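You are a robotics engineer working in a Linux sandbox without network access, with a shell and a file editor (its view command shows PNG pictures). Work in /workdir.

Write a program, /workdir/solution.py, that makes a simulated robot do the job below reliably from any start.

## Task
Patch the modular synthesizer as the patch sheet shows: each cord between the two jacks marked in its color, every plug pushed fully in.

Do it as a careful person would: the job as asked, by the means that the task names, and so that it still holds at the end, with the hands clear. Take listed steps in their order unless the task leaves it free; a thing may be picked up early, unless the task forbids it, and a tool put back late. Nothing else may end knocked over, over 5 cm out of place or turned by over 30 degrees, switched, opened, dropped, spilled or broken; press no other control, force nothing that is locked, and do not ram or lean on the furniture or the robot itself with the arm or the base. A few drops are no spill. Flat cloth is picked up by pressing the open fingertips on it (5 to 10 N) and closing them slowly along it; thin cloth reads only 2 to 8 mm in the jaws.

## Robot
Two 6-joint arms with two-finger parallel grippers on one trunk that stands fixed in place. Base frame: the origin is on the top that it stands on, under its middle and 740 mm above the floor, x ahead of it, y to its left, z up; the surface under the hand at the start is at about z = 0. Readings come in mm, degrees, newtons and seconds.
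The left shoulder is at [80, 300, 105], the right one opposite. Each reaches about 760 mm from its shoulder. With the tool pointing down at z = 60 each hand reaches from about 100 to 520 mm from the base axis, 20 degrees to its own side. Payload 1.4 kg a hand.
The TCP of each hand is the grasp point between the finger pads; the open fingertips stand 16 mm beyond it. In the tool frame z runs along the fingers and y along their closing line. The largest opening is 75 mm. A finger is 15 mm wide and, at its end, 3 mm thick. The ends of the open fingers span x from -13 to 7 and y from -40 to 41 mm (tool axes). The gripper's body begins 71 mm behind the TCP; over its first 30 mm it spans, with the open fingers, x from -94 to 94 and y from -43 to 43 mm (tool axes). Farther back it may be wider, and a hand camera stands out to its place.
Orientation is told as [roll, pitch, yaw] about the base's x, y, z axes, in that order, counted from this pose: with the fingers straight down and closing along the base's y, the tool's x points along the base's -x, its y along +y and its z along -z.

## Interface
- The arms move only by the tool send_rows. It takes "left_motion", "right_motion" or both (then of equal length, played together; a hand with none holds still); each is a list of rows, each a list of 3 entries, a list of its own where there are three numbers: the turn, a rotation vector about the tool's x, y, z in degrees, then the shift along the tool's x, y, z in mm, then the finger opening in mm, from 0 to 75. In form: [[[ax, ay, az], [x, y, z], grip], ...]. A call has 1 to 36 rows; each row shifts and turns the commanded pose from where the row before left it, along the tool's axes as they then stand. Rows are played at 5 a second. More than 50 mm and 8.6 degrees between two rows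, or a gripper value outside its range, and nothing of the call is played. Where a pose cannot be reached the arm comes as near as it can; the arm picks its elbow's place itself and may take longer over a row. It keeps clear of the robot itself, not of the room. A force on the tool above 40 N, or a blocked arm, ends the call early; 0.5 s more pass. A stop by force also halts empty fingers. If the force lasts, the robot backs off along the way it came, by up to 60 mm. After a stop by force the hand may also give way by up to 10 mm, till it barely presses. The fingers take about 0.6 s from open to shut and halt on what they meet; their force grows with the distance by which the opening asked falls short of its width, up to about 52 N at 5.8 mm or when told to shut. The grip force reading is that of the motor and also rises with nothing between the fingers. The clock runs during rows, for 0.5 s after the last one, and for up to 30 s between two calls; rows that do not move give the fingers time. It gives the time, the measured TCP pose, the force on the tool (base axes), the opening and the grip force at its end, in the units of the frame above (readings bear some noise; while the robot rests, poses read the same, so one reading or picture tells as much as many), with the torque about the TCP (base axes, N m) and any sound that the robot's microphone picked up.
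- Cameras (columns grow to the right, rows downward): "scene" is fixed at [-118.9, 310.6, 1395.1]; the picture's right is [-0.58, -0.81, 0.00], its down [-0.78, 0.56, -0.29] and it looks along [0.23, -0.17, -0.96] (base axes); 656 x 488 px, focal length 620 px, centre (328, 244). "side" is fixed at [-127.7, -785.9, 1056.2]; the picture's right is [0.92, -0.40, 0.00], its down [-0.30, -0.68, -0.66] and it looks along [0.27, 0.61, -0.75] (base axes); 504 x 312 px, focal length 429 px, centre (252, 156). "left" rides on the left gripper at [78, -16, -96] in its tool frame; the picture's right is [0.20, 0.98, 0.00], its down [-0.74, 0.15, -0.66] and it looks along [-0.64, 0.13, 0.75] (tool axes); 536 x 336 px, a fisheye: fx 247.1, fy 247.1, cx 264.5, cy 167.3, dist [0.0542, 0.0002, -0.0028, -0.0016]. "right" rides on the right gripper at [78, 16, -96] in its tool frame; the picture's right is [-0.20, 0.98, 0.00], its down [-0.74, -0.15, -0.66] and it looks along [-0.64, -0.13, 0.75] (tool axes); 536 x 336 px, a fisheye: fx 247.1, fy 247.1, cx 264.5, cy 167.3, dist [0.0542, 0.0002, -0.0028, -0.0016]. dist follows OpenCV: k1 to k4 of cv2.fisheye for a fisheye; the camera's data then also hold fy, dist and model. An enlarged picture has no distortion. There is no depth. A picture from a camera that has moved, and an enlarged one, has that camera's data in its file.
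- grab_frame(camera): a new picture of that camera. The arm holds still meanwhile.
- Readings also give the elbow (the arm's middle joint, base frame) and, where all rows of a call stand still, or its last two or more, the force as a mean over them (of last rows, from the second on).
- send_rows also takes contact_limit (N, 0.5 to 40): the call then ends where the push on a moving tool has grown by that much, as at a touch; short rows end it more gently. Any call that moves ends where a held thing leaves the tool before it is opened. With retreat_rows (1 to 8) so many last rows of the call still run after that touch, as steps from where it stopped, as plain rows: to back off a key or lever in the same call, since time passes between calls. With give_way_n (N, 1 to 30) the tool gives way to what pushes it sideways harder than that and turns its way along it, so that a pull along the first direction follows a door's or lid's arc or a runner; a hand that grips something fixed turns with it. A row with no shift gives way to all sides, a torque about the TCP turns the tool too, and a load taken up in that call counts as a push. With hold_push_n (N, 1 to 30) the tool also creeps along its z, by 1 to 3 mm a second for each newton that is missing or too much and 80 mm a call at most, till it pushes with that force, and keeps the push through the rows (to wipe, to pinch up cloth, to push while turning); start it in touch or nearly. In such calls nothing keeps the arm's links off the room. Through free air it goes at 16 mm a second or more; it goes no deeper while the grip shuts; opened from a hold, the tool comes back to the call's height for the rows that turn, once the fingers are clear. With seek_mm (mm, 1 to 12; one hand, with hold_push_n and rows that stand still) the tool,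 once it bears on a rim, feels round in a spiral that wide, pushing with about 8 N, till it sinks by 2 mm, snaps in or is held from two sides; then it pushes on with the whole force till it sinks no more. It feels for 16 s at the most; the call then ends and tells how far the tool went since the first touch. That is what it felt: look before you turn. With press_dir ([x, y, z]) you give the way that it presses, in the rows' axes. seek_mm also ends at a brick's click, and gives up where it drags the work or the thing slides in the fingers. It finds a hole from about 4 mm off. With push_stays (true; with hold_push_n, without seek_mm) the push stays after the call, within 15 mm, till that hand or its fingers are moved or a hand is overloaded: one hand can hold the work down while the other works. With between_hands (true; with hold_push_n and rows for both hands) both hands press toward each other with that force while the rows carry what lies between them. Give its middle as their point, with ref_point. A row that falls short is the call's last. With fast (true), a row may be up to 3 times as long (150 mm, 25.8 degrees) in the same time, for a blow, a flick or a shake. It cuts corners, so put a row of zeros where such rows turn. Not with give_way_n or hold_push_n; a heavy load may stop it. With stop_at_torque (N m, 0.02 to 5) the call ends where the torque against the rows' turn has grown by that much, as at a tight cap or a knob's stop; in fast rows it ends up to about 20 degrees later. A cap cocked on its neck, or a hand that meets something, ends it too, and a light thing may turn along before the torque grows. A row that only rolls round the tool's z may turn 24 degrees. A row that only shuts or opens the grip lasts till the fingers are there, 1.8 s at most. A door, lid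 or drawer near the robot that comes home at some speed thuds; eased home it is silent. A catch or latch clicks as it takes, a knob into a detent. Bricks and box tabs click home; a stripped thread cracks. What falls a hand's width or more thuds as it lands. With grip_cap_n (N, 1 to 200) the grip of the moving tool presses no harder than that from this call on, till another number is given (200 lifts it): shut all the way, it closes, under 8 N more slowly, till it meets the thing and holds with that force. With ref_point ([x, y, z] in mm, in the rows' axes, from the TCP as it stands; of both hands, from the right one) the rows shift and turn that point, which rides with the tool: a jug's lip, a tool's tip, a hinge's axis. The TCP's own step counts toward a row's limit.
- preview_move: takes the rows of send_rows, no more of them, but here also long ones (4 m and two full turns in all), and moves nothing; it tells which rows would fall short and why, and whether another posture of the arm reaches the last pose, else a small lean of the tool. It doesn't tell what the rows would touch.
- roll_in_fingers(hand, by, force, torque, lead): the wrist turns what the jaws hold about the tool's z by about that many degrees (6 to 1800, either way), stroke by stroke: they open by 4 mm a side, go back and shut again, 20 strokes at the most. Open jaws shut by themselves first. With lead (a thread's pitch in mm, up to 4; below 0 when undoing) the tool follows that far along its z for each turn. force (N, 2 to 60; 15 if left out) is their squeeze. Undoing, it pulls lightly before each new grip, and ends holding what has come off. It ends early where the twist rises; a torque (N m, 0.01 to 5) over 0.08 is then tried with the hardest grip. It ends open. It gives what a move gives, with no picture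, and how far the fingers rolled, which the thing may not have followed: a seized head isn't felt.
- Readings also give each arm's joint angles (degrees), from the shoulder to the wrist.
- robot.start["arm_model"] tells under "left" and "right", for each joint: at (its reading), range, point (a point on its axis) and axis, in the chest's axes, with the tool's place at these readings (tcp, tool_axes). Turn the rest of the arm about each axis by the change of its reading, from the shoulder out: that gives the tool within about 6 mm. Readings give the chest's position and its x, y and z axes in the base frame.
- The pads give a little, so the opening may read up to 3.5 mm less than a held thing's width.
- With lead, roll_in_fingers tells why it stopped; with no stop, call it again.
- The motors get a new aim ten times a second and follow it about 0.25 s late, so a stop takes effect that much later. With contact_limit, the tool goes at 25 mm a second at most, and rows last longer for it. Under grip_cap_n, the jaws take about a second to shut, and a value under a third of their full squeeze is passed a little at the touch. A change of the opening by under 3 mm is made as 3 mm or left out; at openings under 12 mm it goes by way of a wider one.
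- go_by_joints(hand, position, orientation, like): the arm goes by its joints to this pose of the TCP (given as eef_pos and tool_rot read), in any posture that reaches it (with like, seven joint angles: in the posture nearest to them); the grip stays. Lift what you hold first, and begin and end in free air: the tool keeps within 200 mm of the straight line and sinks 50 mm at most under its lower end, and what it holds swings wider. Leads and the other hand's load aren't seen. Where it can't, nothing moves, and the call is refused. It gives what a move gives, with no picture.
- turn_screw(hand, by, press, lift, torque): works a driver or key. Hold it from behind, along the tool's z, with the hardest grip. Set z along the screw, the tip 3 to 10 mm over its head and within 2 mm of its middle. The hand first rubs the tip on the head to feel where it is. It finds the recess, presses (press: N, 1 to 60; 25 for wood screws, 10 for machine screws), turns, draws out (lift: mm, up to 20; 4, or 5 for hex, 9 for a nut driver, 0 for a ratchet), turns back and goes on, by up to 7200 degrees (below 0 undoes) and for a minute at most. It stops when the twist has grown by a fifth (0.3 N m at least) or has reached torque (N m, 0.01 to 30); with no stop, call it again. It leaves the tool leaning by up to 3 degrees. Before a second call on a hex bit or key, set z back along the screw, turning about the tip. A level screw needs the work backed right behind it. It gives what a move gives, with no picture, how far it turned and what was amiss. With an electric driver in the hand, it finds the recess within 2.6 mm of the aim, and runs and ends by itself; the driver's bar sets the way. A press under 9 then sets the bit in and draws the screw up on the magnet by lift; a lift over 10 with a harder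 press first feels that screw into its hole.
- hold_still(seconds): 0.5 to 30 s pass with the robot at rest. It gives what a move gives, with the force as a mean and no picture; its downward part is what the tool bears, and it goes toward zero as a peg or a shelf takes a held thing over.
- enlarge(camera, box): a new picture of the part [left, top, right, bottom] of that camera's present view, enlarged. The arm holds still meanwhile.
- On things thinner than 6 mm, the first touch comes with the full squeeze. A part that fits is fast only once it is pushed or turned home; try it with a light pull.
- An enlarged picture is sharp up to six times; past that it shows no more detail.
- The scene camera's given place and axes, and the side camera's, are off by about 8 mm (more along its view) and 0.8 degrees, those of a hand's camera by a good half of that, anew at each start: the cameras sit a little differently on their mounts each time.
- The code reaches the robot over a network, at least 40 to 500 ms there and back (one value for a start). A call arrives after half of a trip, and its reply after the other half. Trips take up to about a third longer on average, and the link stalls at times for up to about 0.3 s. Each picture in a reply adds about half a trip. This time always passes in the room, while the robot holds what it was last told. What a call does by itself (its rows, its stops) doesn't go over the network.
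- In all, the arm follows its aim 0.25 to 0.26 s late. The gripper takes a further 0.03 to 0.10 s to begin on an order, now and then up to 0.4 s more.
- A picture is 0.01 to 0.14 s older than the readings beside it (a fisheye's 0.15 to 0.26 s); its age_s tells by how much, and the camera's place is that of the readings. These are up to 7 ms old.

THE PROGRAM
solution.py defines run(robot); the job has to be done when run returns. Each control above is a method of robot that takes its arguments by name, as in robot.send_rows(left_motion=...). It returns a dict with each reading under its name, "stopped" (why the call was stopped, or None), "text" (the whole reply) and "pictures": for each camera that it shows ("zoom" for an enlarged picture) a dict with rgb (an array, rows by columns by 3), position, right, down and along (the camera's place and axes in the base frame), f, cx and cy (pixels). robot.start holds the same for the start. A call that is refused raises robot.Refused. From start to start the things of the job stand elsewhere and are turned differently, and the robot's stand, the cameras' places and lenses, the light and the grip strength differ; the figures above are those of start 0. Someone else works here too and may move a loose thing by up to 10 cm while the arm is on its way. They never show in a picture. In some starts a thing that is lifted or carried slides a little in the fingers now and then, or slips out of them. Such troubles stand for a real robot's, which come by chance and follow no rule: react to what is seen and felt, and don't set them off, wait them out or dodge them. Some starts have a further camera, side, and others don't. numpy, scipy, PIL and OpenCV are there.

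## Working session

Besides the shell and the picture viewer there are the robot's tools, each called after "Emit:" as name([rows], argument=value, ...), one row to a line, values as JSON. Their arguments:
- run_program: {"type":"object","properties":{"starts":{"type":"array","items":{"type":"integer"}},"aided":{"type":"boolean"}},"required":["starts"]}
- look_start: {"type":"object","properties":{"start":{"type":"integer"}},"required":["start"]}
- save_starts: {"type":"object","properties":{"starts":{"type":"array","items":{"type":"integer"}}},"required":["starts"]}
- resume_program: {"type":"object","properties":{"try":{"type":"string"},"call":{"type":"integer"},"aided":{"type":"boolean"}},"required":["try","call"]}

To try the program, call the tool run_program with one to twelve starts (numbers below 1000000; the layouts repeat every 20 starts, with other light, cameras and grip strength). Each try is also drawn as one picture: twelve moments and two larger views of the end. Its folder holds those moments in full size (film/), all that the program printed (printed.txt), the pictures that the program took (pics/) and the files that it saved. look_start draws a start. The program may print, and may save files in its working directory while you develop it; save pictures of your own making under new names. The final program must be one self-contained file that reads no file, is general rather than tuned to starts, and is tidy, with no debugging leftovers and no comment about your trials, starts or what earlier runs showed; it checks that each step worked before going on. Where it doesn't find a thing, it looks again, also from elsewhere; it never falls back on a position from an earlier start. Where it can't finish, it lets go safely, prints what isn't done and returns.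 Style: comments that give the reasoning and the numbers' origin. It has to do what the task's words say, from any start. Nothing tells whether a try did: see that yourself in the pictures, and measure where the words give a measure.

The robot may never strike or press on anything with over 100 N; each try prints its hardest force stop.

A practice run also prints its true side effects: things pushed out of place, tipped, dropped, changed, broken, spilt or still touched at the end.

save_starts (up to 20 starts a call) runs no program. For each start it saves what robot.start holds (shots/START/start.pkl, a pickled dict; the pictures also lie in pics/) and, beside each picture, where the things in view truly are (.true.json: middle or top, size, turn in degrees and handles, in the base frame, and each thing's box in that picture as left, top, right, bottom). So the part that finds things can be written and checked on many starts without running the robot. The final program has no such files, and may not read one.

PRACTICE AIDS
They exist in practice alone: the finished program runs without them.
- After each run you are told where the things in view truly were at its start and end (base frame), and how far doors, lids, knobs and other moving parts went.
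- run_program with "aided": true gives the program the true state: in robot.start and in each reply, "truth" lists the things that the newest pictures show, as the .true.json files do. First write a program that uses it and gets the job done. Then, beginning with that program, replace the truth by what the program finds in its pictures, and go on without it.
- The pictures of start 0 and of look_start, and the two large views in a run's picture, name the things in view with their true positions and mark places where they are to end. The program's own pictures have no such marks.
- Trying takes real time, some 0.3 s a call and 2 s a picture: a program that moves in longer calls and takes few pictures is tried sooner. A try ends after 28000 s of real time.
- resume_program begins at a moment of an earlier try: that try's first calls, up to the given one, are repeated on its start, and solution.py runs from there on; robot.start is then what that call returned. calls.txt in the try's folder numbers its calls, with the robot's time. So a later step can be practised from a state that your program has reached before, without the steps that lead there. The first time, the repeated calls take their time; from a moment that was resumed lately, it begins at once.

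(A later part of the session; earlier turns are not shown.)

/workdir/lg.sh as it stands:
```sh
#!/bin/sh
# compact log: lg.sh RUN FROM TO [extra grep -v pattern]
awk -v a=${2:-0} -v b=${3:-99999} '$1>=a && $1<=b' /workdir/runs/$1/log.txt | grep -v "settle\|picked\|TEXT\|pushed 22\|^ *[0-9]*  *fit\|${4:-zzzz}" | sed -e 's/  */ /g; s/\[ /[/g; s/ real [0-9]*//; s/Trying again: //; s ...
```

```bash
cd /workdir; for r in 0 22 66; do echo "== $r"; sh lg.sh 022_start$r | cut -c1-1900; done
```

```text
== 0
 | cal [6, 6] [235.9 66 61 ]
92 SURVEY 1 12/12 r[10 -345 -45] az184 r-12 z11 r[11 -305 -45] az183 r-9 z10 | CORD yellow 145
92 SURVEY 2 12/12 r[10 -345 -45] az184 r-11 z11 r[11 -305 -45] az184 r-13 z11 | pick l | held 5 [-3 10] 0,1 a26 s0.29 prior [-3 9] a28 | arc 1.5>6 | arc 1.5>-2 | held 6 [-7 14] 0,1 a67 s0.22 prior [-8 11] a67 | T swung top151 [12 240 -45] t90 y-106 [161 108 33] t1 y-72 | enter 8 | back -1.0 7 | p14 n2 17.2 | in az 190 | T in top140 [22 237 -45] t90 y-97 [51 155 18] t1 y-62
177 SURVEY 8 11/11 y[35 234 -45] az166 r-14 z9 | T parked top140 [22 237 -45] t90 y-97 [51 155 18] t1 y-62 9 | pick l | held 12 [-3 10] 1,0 a10 s0.29 prior [-3 9] a13 | arc 1.5>18 | arc 1.5>15 | arc 2.2>0 | held 13 [-5 12] 0,3 a68 s0.18 prior [-5 11] a69 | T swung top154 [164 -20 36] t3 y-150 [51 154 18] t1 y-64 | T j4 h95 top190 [10 -21 70] t4 y-150 [50 154 18] t1 y-64 | T j4 h120 top214 [12 -23 95] t5 y-150 [50 154 18] t1 y-64 14 | T j4 h145 top243 [9 -25 123] t7 y-151 [50 154 18] t1 y-64 | back 0.5 15 | slid 0.5 | T j5 h95 top188 [8 -64 68] t5 y-151 [50 154 18] t1 y-64 | T j5 h120 top215 [10 -66 95] t5 y-150 [50 154 18] t1 y-64 16 | T j5 h145 top241 [9 -67 121] t6 y-151 [50 154 18] t1 y-64 | back 0.25 17 | slid 0.25 | T j6 h95 top187 [10 -109 68] t5 y-151 [50 154 18] t1 y-64 | T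 j6 h120 top212 [13 -113 92] t7 y-151 [50 154 18] t1 y-64 18 | T j6 h145 top241 [13 -113 121] t7 y-151 [50 154 18] t1 y-64 | back 0.25 19 | slid 0.25 | T j7 h95 top188 [11 -155 70] t5 y-161 [50 154 18] t1 y-64 | T j7 h120 top217 [12 -156 98] t6 y-161 [50 154 18] t1 y-65 20 | T j7 h145 top239 [14 -158 121] t6 y-161 [50 154 18] t1 y-65 | back -0.25 21 | slid -0.25 | enter 12 | back 0.0 22 | p14 n2 8.0 | p14 n2 10.1 | back None 23 | GONE 12 | !! File "solution.py", line 1690, in grip_standing// raise Trouble(f'the {plug.colour} plug in {jack_name(jack)} was not gripped')//<run_path>.Trouble: the yellow plug in back jack 5 was not gripped// 24 | CORD green 120
310 SURVEY 25 11/11 y[55 -26 7] az81 r-7 z12 | pick l | held 28 [-4 9] 1,-0 a26 s0.19 prior [-3 9] a31 | arc 1.5>11 | arc 1.5>5 | arc 1.8>-1 | held 29 [-7 11] 1,1 a68 s0.20 prior [-7 10] a67 | T swung top156 [32 308 -45] t90 y-111 [164 168 37] t2 y-74 | enter 0 | back -0.25 30 | p14 n2 17.3 | in az 200 | T in top142 [26 300 -44] t82 y-147 [4 153 19] t0 y-54
389 SURVEY 31 10/10 y[13 -35 7] az93 r-11 z11 | T parked top142 [26 300 -44] t82 y-146 [4 153 19] t0 y-54 32 | pick l | held 35 [-4 9] 1,0 a14 s0.19 prior [-3 9] a19 | arc 1.5>18 | arc 1.5>16 | arc 2.2>7 | arc 1.8>1 | arc 2.1>-1 | held 36 [-7 10] 0,-1 a66 s0.15 prior [-7 10] a67 | T swung top160 [165 21 37] t9 y-130 [4 153 19] t1 y-55 | enter 4 | back -0.5 37 | p14 n1 22.1 | in az 180 | T in top146 [-6 -3 8] t77 y-147 [4 153 19] t1 y-56 | inspect 4 | back -7.5 38 | back None 39 | back None 40
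520 SURVEY 41 9/9 | T parked top143 [-6 -3 8] t77 y-147 [4 153 19] t1 y-56 42 | reach 0 | back 12.0 43 | took l [-2 6] 1,0 a67 s0.00 az 190 | enter 15 | back 0.0 44 | p14 n2 18.3 | in az 169 | p33.5 n3 30.7 snap | back 0.0 45 | SEATED 15 | inspect 4 | back None 46 | back None 47 | back None 48 | GONE 4
625 SURVEY 49 10/10 y[21 -29 7] az83 r-9 z13 | T parked top120 [88 18 12] t103 y-34 [55 -154 6] t1 y-77 50 | pick l | held 53 [-4 8] 0,-0 a10 s0.27 prior [-3 9] a12 | arc 1.5>18 | arc 1.5>16 | arc 2.2>13 | arc 2.9>8 | arc 3.2>1 | arc 3.3>-1 | held 54 [-7 11] 0,0 a67 s0.16 prior [-8 10] a67 | enter 4 | back -0.5 55 | p14 n2 11.5 | back None 56 | GONE 4 | !! File "solution.py", line 1690, in grip_standing// raise Trouble(f'the {plug.colour} plug in {jack_name(jack)} was not gripped')//<run_path>.Trouble: the green plug in front jack 5 was not gripped// 57 | CORD blue 120
726 SURVEY 58 10/10 y[20 -22 7] az78 r-7 z10 | pick l | held 61 [-4 9] 0,0 a28 s0.22 prior [-3 9] a30 | arc 1.5>6 | arc 1.5>-1 | held 62 [-7 12] 0,0 a68 s0.21 prior [-7 10] a67 | T swung top155 [94 360 -45] t90 y-128 [159 171 35] t1 y-71 | enter 9 | back 0.0 63 | p14 n2 18.0 | in az 180 | T in top139 [83 342 -45] t90 y-154 [50 111 18] t0 y-71
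809 SURVEY 64 9/9 y[19 -23 7] az74 r-10 z10 | T parked top139 [83 342 -45] t90 y-154 [50 111 18] t0 y-71 65 | pick l | held 68 [-4 10] 0,0 a30 s0.22 prior [-3 9] a28 | arc 1.5>12 | arc 1.5>6 | arc 1.7>-1 | held 69 [-7 11] -0,-1 a67 s0.18 prior [-7 10] a67 | T swung top166 [165 -42 33] t8 y-130 [50 110 18] t1 y-72 | enter 14 | back -0.25 70 | p14 n2 23.0 | in az 180 | GONE 14 | !! File "solution.py", line 1690, in grip_standing// raise Trouble(f'the {plug.colour} plug in {jack_name(jack)} was not gripped')//<run_path>.Trouble: the blue plug in back jack 7 was not gripped// 71 | inspect 15 | back 0.0 72 | !! Not done: red in front jack 1, red in back jack 3, yellow in front jack 2, yellow in back jack 5, blue in front jack 3, blue in back jack 7, purple in front jack 4, purple in front jack 7, green in front jack 5, orange in front jack 6, orange in back jack 4 73 | END seated 1 previews 24
== 22
 | cal [6, 6] [206.4 179 61 ]
120 SURVEY 1 12/12 r[9 -305 -45] az180 r2 z11 r[9 -345 -45] az184 r-11 z10 | CORD yellow 120
120 SURVEY 2 12/12 r[8 -306 -45] az180 r1 z11 r[9 -345 -45] az184 r-9 z10 | pick l | held 5 [-5 9] 0,1 a31 s0.30 prior [-3 9] a30 | arc 1.5>4 | arc 1.5>-0 | held 6 [-6 11] 0,-0 a67 s0.24 prior [-7 9] a67 | T swung top159 [69 240 -45] t90 y-114 [152 108 36] t0 y-107 | enter 8 | back -1.0 7 | p14 n2 17.3 | in az 140 | T in top143 [67 239 -44] t82 y-132 [47 154 18] t0 y-147
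224 SURVEY 8 11/11 y[78 232 -45] az152 r-9 z9 | T parked top143 [67 239 -44] t82 y-132 [47 154 18] t0 y-147 9 | pick l | held 12 [-2 10] 1,0 a-17 s0.27 prior [-3 9] a-13 | arc 1.5>25 | arc 1.5>21 | arc 2.2>16 | arc 2.5>13 | arc 3.1>5 | arc 3.1>2 | arc 3.7>-2 | !! arm stopped ({reply['stopped'] or 'fell short'})")//<run_path>.Trouble: in row 4 (left hand): the held thing left the tool | CORD green 145
295 SURVEY 14 11/11 y[176 -35 -45] az95 r1 z9 | pick l | held 17 [-4 9] 1,-1 a32 s0.21 prior [-3 9] a30 | arc 1.5>-0 | held 18 [-6 12] 0,-0 a64 s0.20 prior [-7 9] a63 | T swung top151 [63 297 -45] t90 y-118 [146 168 32] t3 y-101 | enter 0 | back 1.0 19 | p14 n2 17.2 | in az 129 | T in top146 [39 280 -38] t71 y-179 [1 154 19] t1 y-152
378 SURVEY 20 10/10 y[176 -35 -45] az95 r4 z9 | T parked top146 [39 280 -38] t71 y-179 [1 154 19] t1 y-152 21 | pick l | held 24 [-3 7] 1,0 a21 s0.20 prior [-3 9] a22 | arc 1.5>16 | arc 1.5>17 | arc 2.2>15 | arc 2.9>12 | arc 3.6>7 | arc 3.9>0 | held 25 [-6 9] 0,2 a66 s0.18 prior [-6 9] a67 | T swung top150 [161 23 34] t10 y-112 [1 153 19] t1 y-152 | enter 4 | back -0.5 26 | p14 n2 8.4 | back None 27 | GONE 4 | !! File "solution.py", line 1690, in grip_standing// raise Trouble(f'the {plug.colour} plug in {jack_name(jack)} was not gripped')//<run_path>.Trouble: the green plug in front jack 5 was not gripped// 28 | CORD blue 145
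487 SURVEY 29 10/10 y[176 -35 -45] az95 r-1 z9 | pick l | held 32 [-4 9] 1,-1 a32 s0.25 prior [-3 9] a31 | arc 1.5>12 | arc 1.5>4 | arc 1.3>-0 | held 33 [-6 11] -0,0 a67 s0.22 prior [-7 9] a67 | T swung top155 [101 388 -45] t90 y-136 [155 169 34] t0 y-77 | enter 9 | back -0.75 34 | p14 n2 17.4 | in az 210 | T in top141 [97 346 -45] t90 y-171 [48 111 19] t1 y-48
573 SURVEY 35 9/9 y[187 -12 -45] az100 r-7 z8 | T parked top141 [97 346 -45] t90 y-171 [48 111 19] t1 y-48 36 | pick l | held 39 [-2 9] -0,-0 a26 s0.27 prior [-3 9] a30 | arc 1.5>16 | arc 1.5>14 | arc 2.2>13 | arc 2.9>8 | arc 3.4>-1 | held 40 [-6 12] -0,2 a66 s0.23 prior [-6 11] a67 | T swung top165 [162 -62 36] t7 y-166 [48 110 19] t1 y-50 | enter 14 | back -1.5 41 | p14 n2 6.8 | p14 n2 10.9 | back 21.0 42 | GONE 14 | !! File "solution.py", line 1690, in grip_standing// raise Trouble(f'the {plug.colour} plug in {jack_name(jack)} was not gripped')//<run_path>.Trouble: the blue plug in back jack 7 was not gripped// 43 | !! Not done: red in front jack 1, red in back jack 3, yellow in front jack 2, yellow in back jack 5, blue in front jack 3, blue in back jack 7, purple in front jack 4, purple in front jack 7, green in front jack 5, green in back jack 8, orange in front jack 6, orange in back jack 4 44 | END seated 0 previews 13
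== 66
 | cal [6, 6] [233.8 78.2 61 ]
95 SURVEY 1 12/12 r[10 -345 -45] az183 r-4 z10 r[10 -305 -45] az184 r-6 z10 | CORD yellow 120
95 SURVEY 2 12/12 r[10 -345 -45] az182 r-4 z10 r[10 -305 -45] az184 r-6 z9 | pick l | held 5 [-2 13] 0,1 a26 s0.27 prior [-3 9] a25 | arc 1.5>12 | arc 1.5>9 | arc 2.2>0 | held 6 [-4 13] 1,-2 a67 s0.17 prior [-5 12] a67 | T swung top149 [-24 269 -45] t90 y-113 [160 104 35] t6 y-77 | enter 8 | back 1.25 7 | p14 n2 6.6 | p14 n2 11.2 | back None 8 | GONE 8 | !! File "solution.py", line 1690, in grip_standing// raise Trouble(f'the {plug.colour} plug in {jack_name(jack)} was not gripped')//<run_path>.Trouble: the yellow plug in back jack 1 was not gripped// 9 | CORD green 145
202 SURVEY 10 12/12 r[11 -345 -45] az184 r-7 z10 r[11 -305 -45] az186 r-11 z10 | pick l | held 13 [-4 8] 1,-0 a28 s0.23 prior [-3 9] a26 | arc 1.5>16 | arc 1.5>13 | arc 2.2>3 | arc 1.6>-3 | held 14 [-9 11] 2,-0 a67 s0.17 prior [-10 10] a67 | T swung top158 [87 361 -45] t90 y-130 [161 166 38] t1 y-106 | enter 0 | no bearings | back 0.0 15 | p14 n2 17.7 | in az 220 | T in top142 [71 351 -45] t90 y-161 [2 152 20] t1 y-66
288 SURVEY 16 10/11 g[76 338 -45] az108 r-2 z12 | T parked top142 [71 351 -45] t90 y-161 [2 152 20] t1 y-66 17 | pick l | held 20 [-3 9] -0,0 a27 s0.23 prior [-3 9] a27 | arc 1.5>16 | arc 1.5>16 | arc 2.2>14 | arc 2.9>10 | arc 3.4>5 | arc 3.7>-2 | held 21 [-7 15] 1,-1 a67 s0.16 prior [-8 12] a67 | T swung top156 [160 20 35] t4 y-135 [2 152 20] t1 y-67 | enter 4 | back 0.0 22 | p14 n2 5.8 | p14 n2 7.6 | p14 n2 10.2 | back None 23 | GONE 4 | !! File "solution.py", line 1690, in grip_standing// raise Trouble(f'the {plug.colour} plug in {jack_name(jack)} was not gripped')//<run_path>.Trouble: the green plug in front jack 5 was not gripped// 24 | CORD blue 145
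424 SURVEY 25 11/11 g[5 -28 8] az114 r-10 z11 | pick l | held 28 [-5 10] 1,-0 a27 s0.24 prior [-3 9] a26 | arc 1.5>14 | arc 1.5>14 | arc 2.2>6 | arc 2.2>-3 | held 29 [-8 14] -0,1 a67 s0.19 prior [-10 10] a67 | T swung top155 [85 347 -45] t90 y-135 [159 131 34] t1 y-86 | enter 9 | back 8.25 30 | missed: the plug has slid in the fingers | !! "solution.py", line 2020, in g// r=f(*a,**k)// File "solution.py", line 1603, in enter// raise Missed('the plug has slid in the fingers')//<run_path>.Missed: the plug has slid in the fingers// 31 | lay left b[60 280 -45] az160 r0 | !! Not done: red in front jack 1, red in back jack 3, yellow in front jack 2, yellow in back jack 5, blue in front jack 3, blue in back jack 7, purple in front jack 4, purple in front jack 7, green in front jack 5, green in back jack 8, orange in front jack 6, orange in back jack 4 32 | END seated 0 previews 12
```

```bash
cd /workdir; wc -l m/*.py; cat m/g_job.py
```

```text
   165 m/a_geom.py
   193 m/b_panel.py
   240 m/c_plug.py
    48 m/d_sheet.py
   288 m/e_arm.py
   298 m/f_plan.py
   763 m/g_job.py
  1995 total
# -------------------------------------------------------------------------------------- the job

# Under the light grip a plug turns between the pads. Under the firm one it doesn't, yet it slips
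# out before a snagged cord can tear. The full one is only for pushing it home and out again.
LIGHT_GRIP, FIRM_GRIP, FULL_GRIP = 6, 24, 200
RESTING = 11.5  # how far a plug stands out that has only been let down on the jack's spring
FREE_HEIGHT = 190.0  # empty fingertips pass over the cords' arches
CARRY_HEIGHT = 145.0  # a carried plug passes over most of them, and hardly pulls on its own cord
HANGING_HEIGHT = 420.0  # a cord that is held by one end hangs free
SIDEWAYS = np.array([0, 1.0, 0])  # in the tool, the line along which the fingers close
FINE = (3, 1.5, 0.8, 0.4, 0.25)  # edge widths for fitting a plug in a hand's enlarged picture
# Where a hand looks for a plug that the fixed camera can't see: along the walls, on top, outside.
LOOKOUTS = [(x, side * y, z) for side in (-1, 1) for x, y, z in (
    (0, 200, -45), (110, 200, -45), (148, 90, -45), (-40, 90, -45), (50, 90, 8), (10, 350, -45),
    (170, 320, -45))]


class Missed(Trouble):
    """The plug is still in the fingers, but not where it was thought to be."""


class Job:
    def __init__(self, robot):
        self.robot = robot
        self.hands = [Hand(robot, side) for side in ('left', 'right')]
        self.scene = View(robot.start['pictures']['scene'])
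        self.panel = self.plan = None
        self.patch = {}  # colour: its two jacks
        self.seated = set()  # jacks
        self.held = None  # the plug in the fingers, in the tool's frame
        self.failures = dict.fromkeys(COLOURS, 0)  # since each cord's last progress
        self.last_seen = {}  # colour: where its loose end was left
        # Since anything was last touched: the hands' sightings, and those that proved wrong.
        self.closer, self.mistaken = [], []

    # ---- getting about

    @staticmethod
    def lifted(hand, p, R, height=0):
        """Joints for this pose raised to a height, or nearly: the fingers tip outward if need be."""
        p = p + shortfall(p[2], height) * UP
        across, best = unit(np.cross(p - hand.chain.points[0], UP)), (np.inf, None)
        for tip in range(0, 91, 6):
            if tip < best[0]:
                q = hand.joints_for(p, turn(tip * across) @ R, -np.inf)
                best = min(best, (tip + 20 * shortfall(hand.room(q), 3), q), key=lambda b: b[0])
        return np.clip(best[1], *(hand.chain.range + [3, -3]).T)

    def travel_height(self, R):
        if self.held is None:
            return FREE_HEIGHT + 16
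        return CARRY_HEIGHT + max(-(R @ self.held.at(0))[2], 16)

    def glide(self, hand, p, R, height=0, **options):
        """To a pose that need not be met exactly, along a straight line where that can be done."""
        goal = self.lifted(hand, p, R, height)
        try:
            path = hand.line_path(hand.q, hand.pose(goal))
        except Unreachable:
            path = list(np.linspace(hand.q, goal, 7)[1:])
        hand.follow(path, **options)

    def rise(self, hand):
        p, R = hand.pose()
        if p[2] < self.travel_height(R) - 5:
            self.glide(hand, p, R, self.travel_height(R), free=False)

    def travel(self, hand, p, R, **options):
        """Straight up, across above everything, and straight down to a pose."""
        for other in self.hands:
            if other is not hand:
                self.park(other)
        self.rise(hand)
        hand.swing(self.lifted(hand, p, R, self.travel_height(R)), rest=1, **options)
        self.glide(hand, p, R)

    def park(self, hand):
        if np.abs(hand.q - PARKED).max() > 5:
            self.rise(hand)
            hand.swing(np.r_[hand.q[0], PARKED[1:5], hand.q[5] / 2], PARKED)
            hand.anchor()

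    # ---- looking

    def scene_at(self, point, radius):
        box = self.scene.box_round(point, radius, False)
        view = View(self.robot.enlarge(camera='scene', box=box)['pictures']['zoom'])
        return view.moved(self.panel.camera_error) if self.panel else view

    def find_panel(self):
        for radius in (130, 160, 200):
            self.scene = View(self.robot.grab_frame(camera='scene')['pictures']['scene'])
            origin, yaw = rough_panel(self.scene)
            views = [self.scene_at(origin + turn(yaw * UP) @ [50, y, 0], radius) for y in (95, -95)]
            try:
                return Panel(views, origin, yaw)
            except Trouble:
                continue
        raise Trouble('the synthesizer was not found')

    def calibrate(self, hand):
        """Look at the panel from unlike postures until the arm's errors are known."""
        for q in self.plan.viewpoints(hand):
            if hand.sightings:
                hand.swing((hand.q + q) / 2 + [0, 0, -8, 0, 0, 0], q)
            else:
                self.travel(hand, *hand.pose(q), opening=28)
            if hand.take_bearings(self.panel) and len(hand.sightings) == 6:
                break
        if len(hand.sightings) < 3:
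            raise Trouble(f'the {hand.side} camera did not find the panel')

    def sheet_views(self):
        """Views of the sheet: the fixed camera's, then a hand's from several places."""
        middle = self.panel.world([370, 0, 60])
        yield self.scene_at(middle, 260)
        hand = min(self.hands, key=lambda h: norm(h.chain.points[0] - middle))
        for x, y, z, lean in ((110, 0, 170, 60), (60, 80, 200, 65), (60, -80, 200, 65),
                              (0, 0, 160, 70)):
            self.travel(hand, self.panel.world([x, y, z]), self.panel.R @ tool_axes(180, -lean))
            yield hand.look_at(middle, 280)

    def hole(self, jack):
        return self.panel.world(JACKS[jack])

    def plug_in(self, jack, colour, depth=COLLAR):
        return Plug(colour, self.hole(jack) + (MIDDLE - depth) * UP, -UP)

    def open_jacks(self, colour):
        return [jack for jack in self.patch[colour] if jack not in self.seated]

    def jacks_holding(self, colour):
        return [jack for jack, plug in self.plan.standing.items() if plug.colour == colour]

    def sightings(self, view, colour):
        """What may be a colour's loose plugs in a view; a standing plug is a coloured spot too."""
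        standing = [view.pixel(self.plan.standing[jack].middle)
                    for jack in self.jacks_holding(colour)]
        if len(standing) < 2 and (colour, 'plugs') not in view.maps:
            view.maps[colour, 'plugs'] = lying_plugs(view, colour, self.panel)
        return [plug for plug in view.maps.get((colour, 'plugs'), []) if all(
            norm(view.pixel(plug.middle) - pixel) > 20 * view.f / norm(plug.middle - view.p)
            for pixel in standing)]

    def gather(self, colour, least=-2):
        """The likeliest sightings of a colour's loose plugs, best first."""
        rated = [(plug.score, plug) for view in self.plan.views
                 for plug in self.sightings(view, colour)]
        rated += [(plug.score + 3 * (plug.score > 0), plug) for plug in self.closer
                  if plug.colour == colour]
        rated = [(score - 6 * sum(map(plug.is_like, self.mistaken)), plug) for score, plug in rated]
        kept = []
        for score, plug in sorted(rated, key=lambda pair: -pair[0]):
            if score > least and all(norm(plug.middle - other.middle) > 12 for other in kept):
                kept.append(plug)
        return kept

    def list_loose(self):
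        self.plan.loose = [plug for colour in self.patch
                           for plug in self.gather(colour)[:2 - len(self.jacks_holding(colour))]]

    def ends_missing(self, colour):
        return 2 - len(self.jacks_holding(colour)) - len(self.plan.lying(colour))

    def panel_has_moved(self):
        """Check the synthesizer's place with the fixed camera."""
        before = self.panel.o, self.panel.R
        moved = self.panel.follow(self.scene_at(self.panel.world([45, 0, 0]), 200))
        for jack, plug in self.plan.standing.items():
            self.plan.standing[jack] = plug.seen_from(*before).carried_by(self.panel.o, self.panel.R)
        for hand in self.hands:
            if moved:  # bearings may have been taken from it since it moved
                del hand.sightings[hand.trusted:]
            hand.trusted = len(hand.sightings)
        return moved

    def survey(self):
        """Find the loose plugs with the fixed camera, and see that the others still stand."""
        for hand in self.hands:
            self.park(hand)
        self.panel_has_moved()
        self.plan.views = [self.scene_at(self.panel.world([80, y, -45]), 240)
                           for y in (390, 130, -130, -390)]
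        for jack, plug in list(self.plan.standing.items()):
            if self.share_seen(plug) < 0.3 and self.inspect(jack) is None:
                self.forget(jack)
        self.list_loose()

    def share_seen(self, plug):
        view = min(self.plan.views, key=lambda v: norm(v.pixel(plug.middle) - v.size / 2))
        return colour_share(view, plug)

    def forget(self, jack):
        self.seated.discard(jack)
        return self.plan.standing.pop(jack)

    def look_out(self, point, slant=0, lean=0):
        """Take a hand to where it sees the point; returns the hand, or None if neither can."""
        ways = [(choice.cost + 0.01 * norm(point - hand.chain.points[0]), hand, choice)
                for hand in self.hands
                for choice in [self.plan.lookout(hand, point, slant, lean)] if choice]
        _, hand, choice = min(ways, key=lambda way: way[0], default=[None] * 3)
        if hand:
            self.travel(hand, *choice.poses[0], opening=40)
        return hand

    def inspect(self, jack):
        """How far a plug stands out, from up to three sides; None if it isn't seen at all."""
        readings = []
        for slant in (30, -30, 0):
            hand = self.look_out(self.hole(jack) + 20 * UP, slant, -30)
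            if hand:
                hand.take_bearings(self.panel)
                readings += [r for r in [self.standing_proud(hand, jack)] if r is not None]
            if readings and abs(readings[-1]) < 4:
                break
        return min(readings, key=abs, default=None)

    def search(self, colour):
        """Find a colour's missing plugs with the hands' cameras, which see behind the case too."""
        for jack in set(range(len(JACKS))) - set(self.plan.standing):
            plug = self.plug_in(jack, colour, COLLAR - RESTING)
            if self.ends_missing(colour) and self.share_seen(plug) > 0.8:
                self.plan.standing[jack] = plug  # it may have been left there by mishap
                if self.inspect(jack) is None:
                    self.forget(jack)
                self.list_loose()
        near = self.last_seen.get(colour, self.panel.o)
        faint = self.gather(colour, -12)[len(self.plan.lying(colour)):][:2]
        for point in [plug.middle for plug in faint] + sorted(
                self.panel.world(LOOKOUTS), key=lambda point: norm(point - near)):
            hand = self.ends_missing(colour) and self.look_out(point)
            if hand:
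                self.closer += self.sightings(hand.look_at(point, 100), colour)
                self.list_loose()

    def look_at_held(self, hand):
        p, R = hand.pose()
        view = hand.look_at(p + R @ self.held.at(34), 44)
        return view.placed((view.p - p) @ R, R.T @ view.R)

    def measure_held(self, hand, spread, other_angles=()):
        """Measure the plug in the fingers, whose flat pads leave it free only in their plane.

        The camera hardly sees how far the plug is from it, so what is known of it beforehand
        counts, with this spread, unless the plug is plainly at another angle.
        """
        views, held = [self.look_at_held(hand)], self.held
        if not 11 < hand.width < 15:
            raise Trouble(f'the {held.colour} plug is not in the fingers as it should be')
        fits = [fit_plug(views, Plug(held.colour, held.middle * [1, 0, 1], heading(0, angle)),
                         SIDEWAYS, [5, 1, 3, 0.7, 8], FINE)
                for angle in (angle_in_fingers(held), *other_angles)]
        self.held = max(fits, key=lambda fit: fit.score)
        if self.held.way @ held.way > np.cos(np.radians(11)) or self.held.score < 0.1:
            self.held = fit_plug(views, held, SIDEWAYS, spread, FINE)

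    def standing_proud(self, hand, jack):
        """How far the plug in a jack is seen to stand out from home; None if it isn't seen."""
        home = self.plug_in(jack, self.plan.standing[jack].colour)
        proud = drawn_back(hand.look_at(home.middle + 5 * UP, 42), home)
        if proud is not None:
            self.plan.standing[jack] = self.plug_in(jack, home.colour, COLLAR - proud)
        return proud

    # ---- handling a plug

    def confirm(self, views, plug):
        """A sighted plug as two close views have it, which tell if it leans on something."""
        fit = fit_plug(views, plug, np.cross(UP, plug.way), [6, 6, 8, 10, 15], (4, 2.5, 1.5, 0.8))
        fit.score = max(likeness(view, fit) for view in views)
        if fit.score < 3:
            others = [other for view in views for other in self.sightings(view, plug.colour)]
            if fit.score < -3 or any(other.score > fit.score and other.way @ fit.way < 0.7 and
                                     norm(other.middle - fit.middle) < 25 for other in others):
                self.mistaken.append(plug)
                self.closer += others
                raise Trouble(f'the {plug.colour} plug is not as it was seen')
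        self.closer.append(fit)
        return fit

    def pick(self, hand, plug, backward=False):
        """Take a loose plug by its barrel with the light grip, and lift it a little."""
        choice, side = self.plan.grasp(hand, plug, backward), unit(np.cross(UP, plug.way))
        p, R = choice.poses[0]
        p = p + 2 * choice.aside + max(50, PANEL_TOP + 35 - p[2]) * UP
        self.travel(hand, p + 25 * side, R, opening=choice.opening)
        views = [hand.look_at(plug.at(40), 62)]
        self.glide(hand, p - 25 * side, R)
        plug, height = self.confirm(views + [hand.look_at(plug.at(40), 62)], plug), p[2] - 15
        choice = self.plan.grasp(hand, plug, backward)
        if choice is None:
            raise Trouble(f'the {plug.colour} plug cannot be taken like this')
        (p, R), away = choice.poses[0], unit(choice.aside)
        self.glide(hand, p + 6 * away, R, height, opening=choice.opening, rest=0)
        self.glide(hand, p + 6 * away + 22 * UP, R)
        view = hand.look_at(plug.at(38), 48)
        seen = fit_plug([view], plug, side, [3, 3, 1.5, 3, 3], FINE[:4])
        if likeness(view, seen) > -3:  # else a finger or a cord is in front of it
< truncated lines 309-465 >
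...0 * ahead + 8 * UP, R), step=10, free=False)
                hand.command(opening=19, rest=3)
        raise Trouble(f'the {plug.colour} plug in {jack_name(jack)} was not gripped')

    def push_home(self, hand, jack):
        """Grip the plug anew, so that nothing strains it sideways, push it home and check it."""
        tip = self.grip_standing(hand, jack, FULL_GRIP).at(0)
        snapped = self.push(hand, tip, [6, 12, 17, 21, 24, 26], [28], [30], [32], [33.5])
        self.let_go(hand, 35)
        hand.take_bearings(self.panel)
        proud = self.standing_proud(hand, jack)
        # A cord in front of the plug can mislead the camera by some millimetres, but hardly by 8.
        if not (snapped if proud is None else proud < (8 if snapped else 1.5)):
            raise Trouble(f'the plug is not home in {jack_name(jack)}')
        self.plan.standing[jack] = self.plug_in(jack, self.plan.standing[jack].colour)
        self.seated.add(jack)

    def pull_out(self, hand, jack):
        """Take out the plug that stands between the fingers, held as if it had been swung."""
        self.held = self.grip_standing(hand, jack, FIRM_GRIP)
        p, R = hand.pose()
        depth = PANEL_TOP - self.forget(jack).at(0)[2]
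        for force in (0, 8, 16, 24):
            hand.line((p + (depth + 10) * UP, R), step=7, free=False,
                      push=(self.held.at(0), force * UP),
                      grip_cap_n=FULL_GRIP if force > 8 else FIRM_GRIP)
            if hand.pose()[0][2] > p[2] + depth:
                hand.command(rest=1, grip_cap_n=FIRM_GRIP)
                hand.has_heard('pop')
                return
        self.plan.standing[jack], self.held = self.plug_in(jack, self.held.colour, depth), None
        raise Trouble(f'the plug did not come out of {jack_name(jack)}')

    def let_go(self, hand, up):
        hand.command(opening=26, rest=4, grip_cap_n=FIRM_GRIP)
        self.held = None
        p, R = hand.pose()
        self.glide(hand, p + up * UP, R, free=False)

    def lay_down(self, hand, spot):
        choice = self.plan.laying(hand, self.held, spot)
        if choice is None:
            raise Trouble('no place to lay the plug')
        p, R = choice.poses[0]
        self.travel(hand, p + 20 * UP, R)
        hand.settle(p + 10 * UP, R, 2)
        hand.line((p, R), step=5, free=False)
        self.let_go(hand, 30)

    def draw_out(self, colour):
        """Lift a cord high by one end and lay it down again, so that its other end comes free."""
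        jack = self.jacks_holding(colour)[0]
        hand = self.reach_standing(jack)
        self.pull_out(hand, jack)
        self.rise(hand)
        hand.command(rest=2, grip_cap_n=2 * LIGHT_GRIP)
        spot = self.free_spot(hand, self.panel.world([160, 0, 0]) + 100 * (hand.p[1] > 0) * UP)
        p, R = hand.pose()
        for point in (p, spot.at(-120)):
            self.glide(hand, point, R, HANGING_HEIGHT, free=False)
        self.last_seen[colour] = spot.at(-60)
        self.lay_down(hand, spot)

    def free_spot(self, hand, near):
        for _, spot in self.plan.spots(self.held, [near]):
            if self.plan.laying(hand, self.held, spot):
                return spot
        raise Trouble('there is no place to lay the plug')

    # ---- deciding

    def must_pass(self, colour, jack, other):
        """Whether the cord's other end would yet have to pass an end that is in this own jack."""
        second, = set(self.patch[colour]) - {jack}
        sides = np.array([self.panel.local(other.middle)[1], JACKS[second, 1]]) - JACKS[jack, 1]
        return sides.prod() < -100

    def destination(self, hand, plug, other):
        """(cost, jack): one of a plug's own if the hand and the cord reach it, else one to rest in.

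        A plug that rests loosely in a spare jack drags nothing, and either hand can take it on.
        """
        own = [jack for jack in self.patch[plug.colour] if jack not in self.plan.standing]
        anchored = any(other is standing for standing in self.plan.standing.values())
        ways = []
        for jack in set(range(len(JACKS))) - set(self.plan.standing):
            span = cord_needed(other, self.hole(jack))
            # A loose end is dragged along, and should stay out on the open mat.
            cost = 3 * shortfall(SLACK, span) if anchored else 0.6 * shortfall(170, span)
            if jack in own:
                cost += 15 * self.must_pass(plug.colour, jack, other) * anchored
            else:
                cost += (45 + 25 * (jack - 8 in self.plan.standing)
                         + 0.1 * norm(JACKS[own] - JACKS[jack]).min())
            ways.append((cost, jack))
        best = np.inf, None
        for cost, jack in sorted(ways):
            if cost < best[0]:
                cost += cost_of(self.plan.insertion(hand, HELD_UPRIGHT, jack))
                best = min(best, (cost, jack), key=lambda way: way[0])
        return best

    def carry_to(self, hand, jack, other, measured):
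        """Take the held plug to a jack; it is swung upright first unless it is known to be."""
        colour = self.held.colour
        for _ in range(4):
            if not measured:
                self.swing_upright(hand, other.at(PLUG_END))
            measured = False
            if angle_in_fingers(self.held) >= UPRIGHT - 11:
                try:
                    self.enter(hand, jack)
                    break
                except Missed:
                    continue
        else:
            raise Trouble(f'the {colour} plug would not go into {jack_name(jack)}')
        # Ends that pass each other twist their cord. A plug that only rests in its jack turns
        # with it, so it is pushed home only when the other end won't pass it any more.
        if jack in self.patch[colour] and len(self.jacks_holding(colour)) == 2 \
                and not self.must_pass(colour, jack, other):
            self.push_home(hand, jack)
        else:
            self.let_go(hand, 35)

    def bring(self, plug, other):
        """Lay a plug that is turned the wrong way, or too far off, where it can be taken on."""
        grasps = [(choice.cost + 20 * backward, hand, backward) for hand in self.hands
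                  for backward in (False, True)
                  for choice in [self.plan.grasp(hand, plug, backward)] if choice]
        best = np.inf, None, None, None
        for cost, spot in self.plan.spots(plug, [other.at(PLUG_END)])[:200]:
            if not grasps or cost + min(g[0] for g in grasps) >= best[0]:
                break
            ways = []
            for effort, hand, backward in grasps:
                held = Plug(plug.colour, PINCH, heading(180 * backward, 0 if backward else 8))
                ways.append((effort + cost_of(self.plan.laying(hand, held, spot)), hand, backward))
            effort, hand, backward = min(ways, key=lambda way: way[0])
            if cost + effort < best[0]:
                cost += effort + min(cost_of(self.plan.grasp(h, spot)) for h in self.hands)
                best = min(best, (cost, spot, hand, backward), key=lambda way: way[0])
        _, spot, hand, backward = best
        if spot is not None:
            self.pick(hand, plug, backward)
            self.last_seen[plug.colour] = spot.middle
            self.lay_down(hand, spot)
        return spot is not None

    def finish(self, colour):
        """Both ends are in their jacks: push one home, setting it in anew if that has failed."""
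        jack = self.open_jacks(colour)[0]
        hand = self.reach_standing(jack)
        if self.failures[colour] % 2:
            self.pull_out(hand, jack)
            self.carry_to(hand, jack, self.plan.standing[self.jacks_holding(colour)[0]], True)
        else:
            self.push_home(hand, jack)

    def move_loose(self, colour):
        """Take an end off the mat, the one nearer to the case first."""
        loose = sorted(self.plan.lying(colour), key=lambda plug: self.panel.distance(plug.middle))
        ends = loose + [self.plan.standing[jack] for jack in self.jacks_holding(colour)]
        ways = []
        for (k, plug), hand in itertools.product(enumerate(loose), self.hands):
            other = ends[-1 - k]  # the plug itself, if the other end is hidden
            cost = cost_of(self.plan.grasp(hand, plug)) + 60 * k
            if cost < np.inf:
                cost += cost_of(self.plan.swing(hand, HELD_LEVEL, other.at(PLUG_END)))
                more, jack = self.destination(hand, plug, other)
                ways.append((cost + more, hand, plug, jack, other))
        cost, hand, plug, jack, other = min(ways, key=lambda way: way[0], default=[np.inf] * 5)
        if cost < np.inf:
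            self.last_seen[colour] = (other if len(loose) == 2 else plug).middle
            self.pick(hand, plug)
            self.carry_to(hand, jack, other, False)
        elif not any(self.bring(plug, ends[-1 - k]) for k, plug in enumerate(loose)):
            self.mistaken += loose
            raise Trouble(f"a {colour} plug {'cannot be reached' if loose else 'was not found'}")

    def move_resting(self, colour):
        """Both ends stand in jacks: take one that isn't in its own nearer to it."""
        jacks, ways = self.jacks_holding(colour), []
        for source, hand in itertools.product(set(jacks) - set(self.patch[colour]), self.hands):
            plug, other = (self.plan.standing[jack] for jack in (source, sum(jacks) - source))
            cost, jack = self.destination(hand, plug, other)
            cost += cost_of(self.plan.insertion(hand, HELD_UPRIGHT, source, 28))
            # The end that lags behind goes first, as it lets the other one reach farther.
            cost -= 0.1 * norm(JACKS[self.open_jacks(colour)] - JACKS[source]).min()
            ways.append((cost, hand, source, jack, other))
        cost, hand, source, jack, other = min(ways, key=lambda way: way[0])
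        if cost == np.inf:
            raise Trouble(f'a jack of the {colour} cord cannot be reached')
        self.pull_out(self.reach_standing(source, hand), source)
        self.carry_to(hand, jack, other, True)

    def advance(self, colour):
        """Do the next thing that this cord needs."""
        if self.ends_missing(colour) and self.failures[colour] % 4 != 3:
            self.search(colour)
        jacks = self.jacks_holding(colour)
        if set(jacks) == set(self.patch[colour]):
            self.finish(colour)
        elif len(jacks) == 2:
            self.move_resting(colour)
        elif jacks and self.failures[colour] % 4 == 3:
            self.draw_out(colour)
        else:
            self.move_loose(colour)

    def recover(self):
        """After trouble: lay down what is still held, and get the fingers open and clear."""
        for hand in self.hands:
            try:
                if self.held is not None and hand.opening == 0 and hand.width > 5:
                    ends = [self.hole(jack) for jack in self.jacks_holding(self.held.colour)]
                    ends.append(self.last_seen.get(self.held.colour, hand.p))
                    self.lay_down(hand, self.free_spot(hand, ends[0]))
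            finally:
                if hand.opening == 0:
                    self.let_go(hand, 25)
        self.held = None

    def hindrance(self, colour):
        """How much this cord, once it is in, will be in the way of the cords still to come.

        From a front jack it arches over the back jack behind it, and toward its other end.
        """
        to_come = [c for c in self.patch if c != colour and self.open_jacks(c)]
        wanted, total = sum(map(self.open_jacks, to_come), []), 0
        for jack, second in itertools.permutations(self.patch[colour]):
            total += 2 * (jack + 8 in wanted)
            total += jack < 8 and jack + 8 + np.sign(second % 8 - jack) in wanted
        return total

    def next_colour(self):
        """A cord that is half done; else the least hindering and nearest; None if none is left.

        A cord that keeps failing waits until the others are done.
        """
        def rank(colour):
            nearness = [self.panel.distance(plug.middle) for plug in self.plan.lying(colour)]
            return (self.failures[colour] // 6, -len(self.jacks_holding(colour)),
                    self.hindrance(colour), min(nearness, default=999))
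        left = [c for c in self.patch if self.open_jacks(c) and self.failures[c] < 12]
        return min(left, key=rank, default=None)

    def all_home(self):
        """Look at every plug once more: work on later cords may have pulled one up."""
        popped = [hand.has_heard('pop') for hand in self.hands]
        for jack in sorted(self.seated, key=lambda jack: jack % 8):
            proud = self.inspect(jack)
            if any(popped) if proud is None else proud > 5:
                self.seated.discard(jack)
        return self.next_colour() is None

    def prepare(self):
        for hand in self.hands:
            hand.swing(hand.q + [0, 0, -12, -8, 0, 0], PARKED)
        self.panel = self.find_panel()
        self.plan = Planner(self.panel, self.hands, self.panel.world(SHEET_DOTS + [350, 0, -61]))
        for hand in self.hands:
            self.calibrate(hand)
        for hand in self.hands:
            self.park(hand)
        reading = next(filter(None, (read_sheet(v, self.panel) for v in self.sheet_views())), None)
        if reading is None:
            raise Trouble('the patch sheet could not be read')
        self.patch, self.plan.sheet = reading

    def work(self):
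        self.prepare()
        for _ in range(70):  # a cord takes about four steps if nothing goes wrong
            colour = None
            try:
                self.recover()
                self.survey()
                colour = self.next_colour()
                if colour is not None:
                    self.advance(colour)
                    self.failures[colour] = 0
                elif self.all_home():
                    return
            except (Trouble, self.robot.Refused) as trouble:
                print(f'Trying again: {trouble}.')
                if colour is not None:
                    self.failures[colour] += 1

    def leave(self):
        """Take the hands clear, and tell what isn't done."""
        for step in [self.recover] + [functools.partial(self.park, hand) for hand in self.hands]:
            try:
                step()
            except (Trouble, self.robot.Refused) as trouble:
                print(f'While clearing the hands: {trouble}.')
        left = [f'{colour} in {jack_name(jack)}' for colour in self.patch
                for jack in self.open_jacks(colour)]
        print('Not done: ' + (', '.join(left) or 'any cord') + '.' if left or not self.patch
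              else 'All cords are patched and all plugs are home.')


def run(robot):
    job = Job(robot)
    try:
        job.work()
    except (Trouble, robot.Refused) as trouble:
        print(f'Giving up: {trouble}.')
    job.leave()
```

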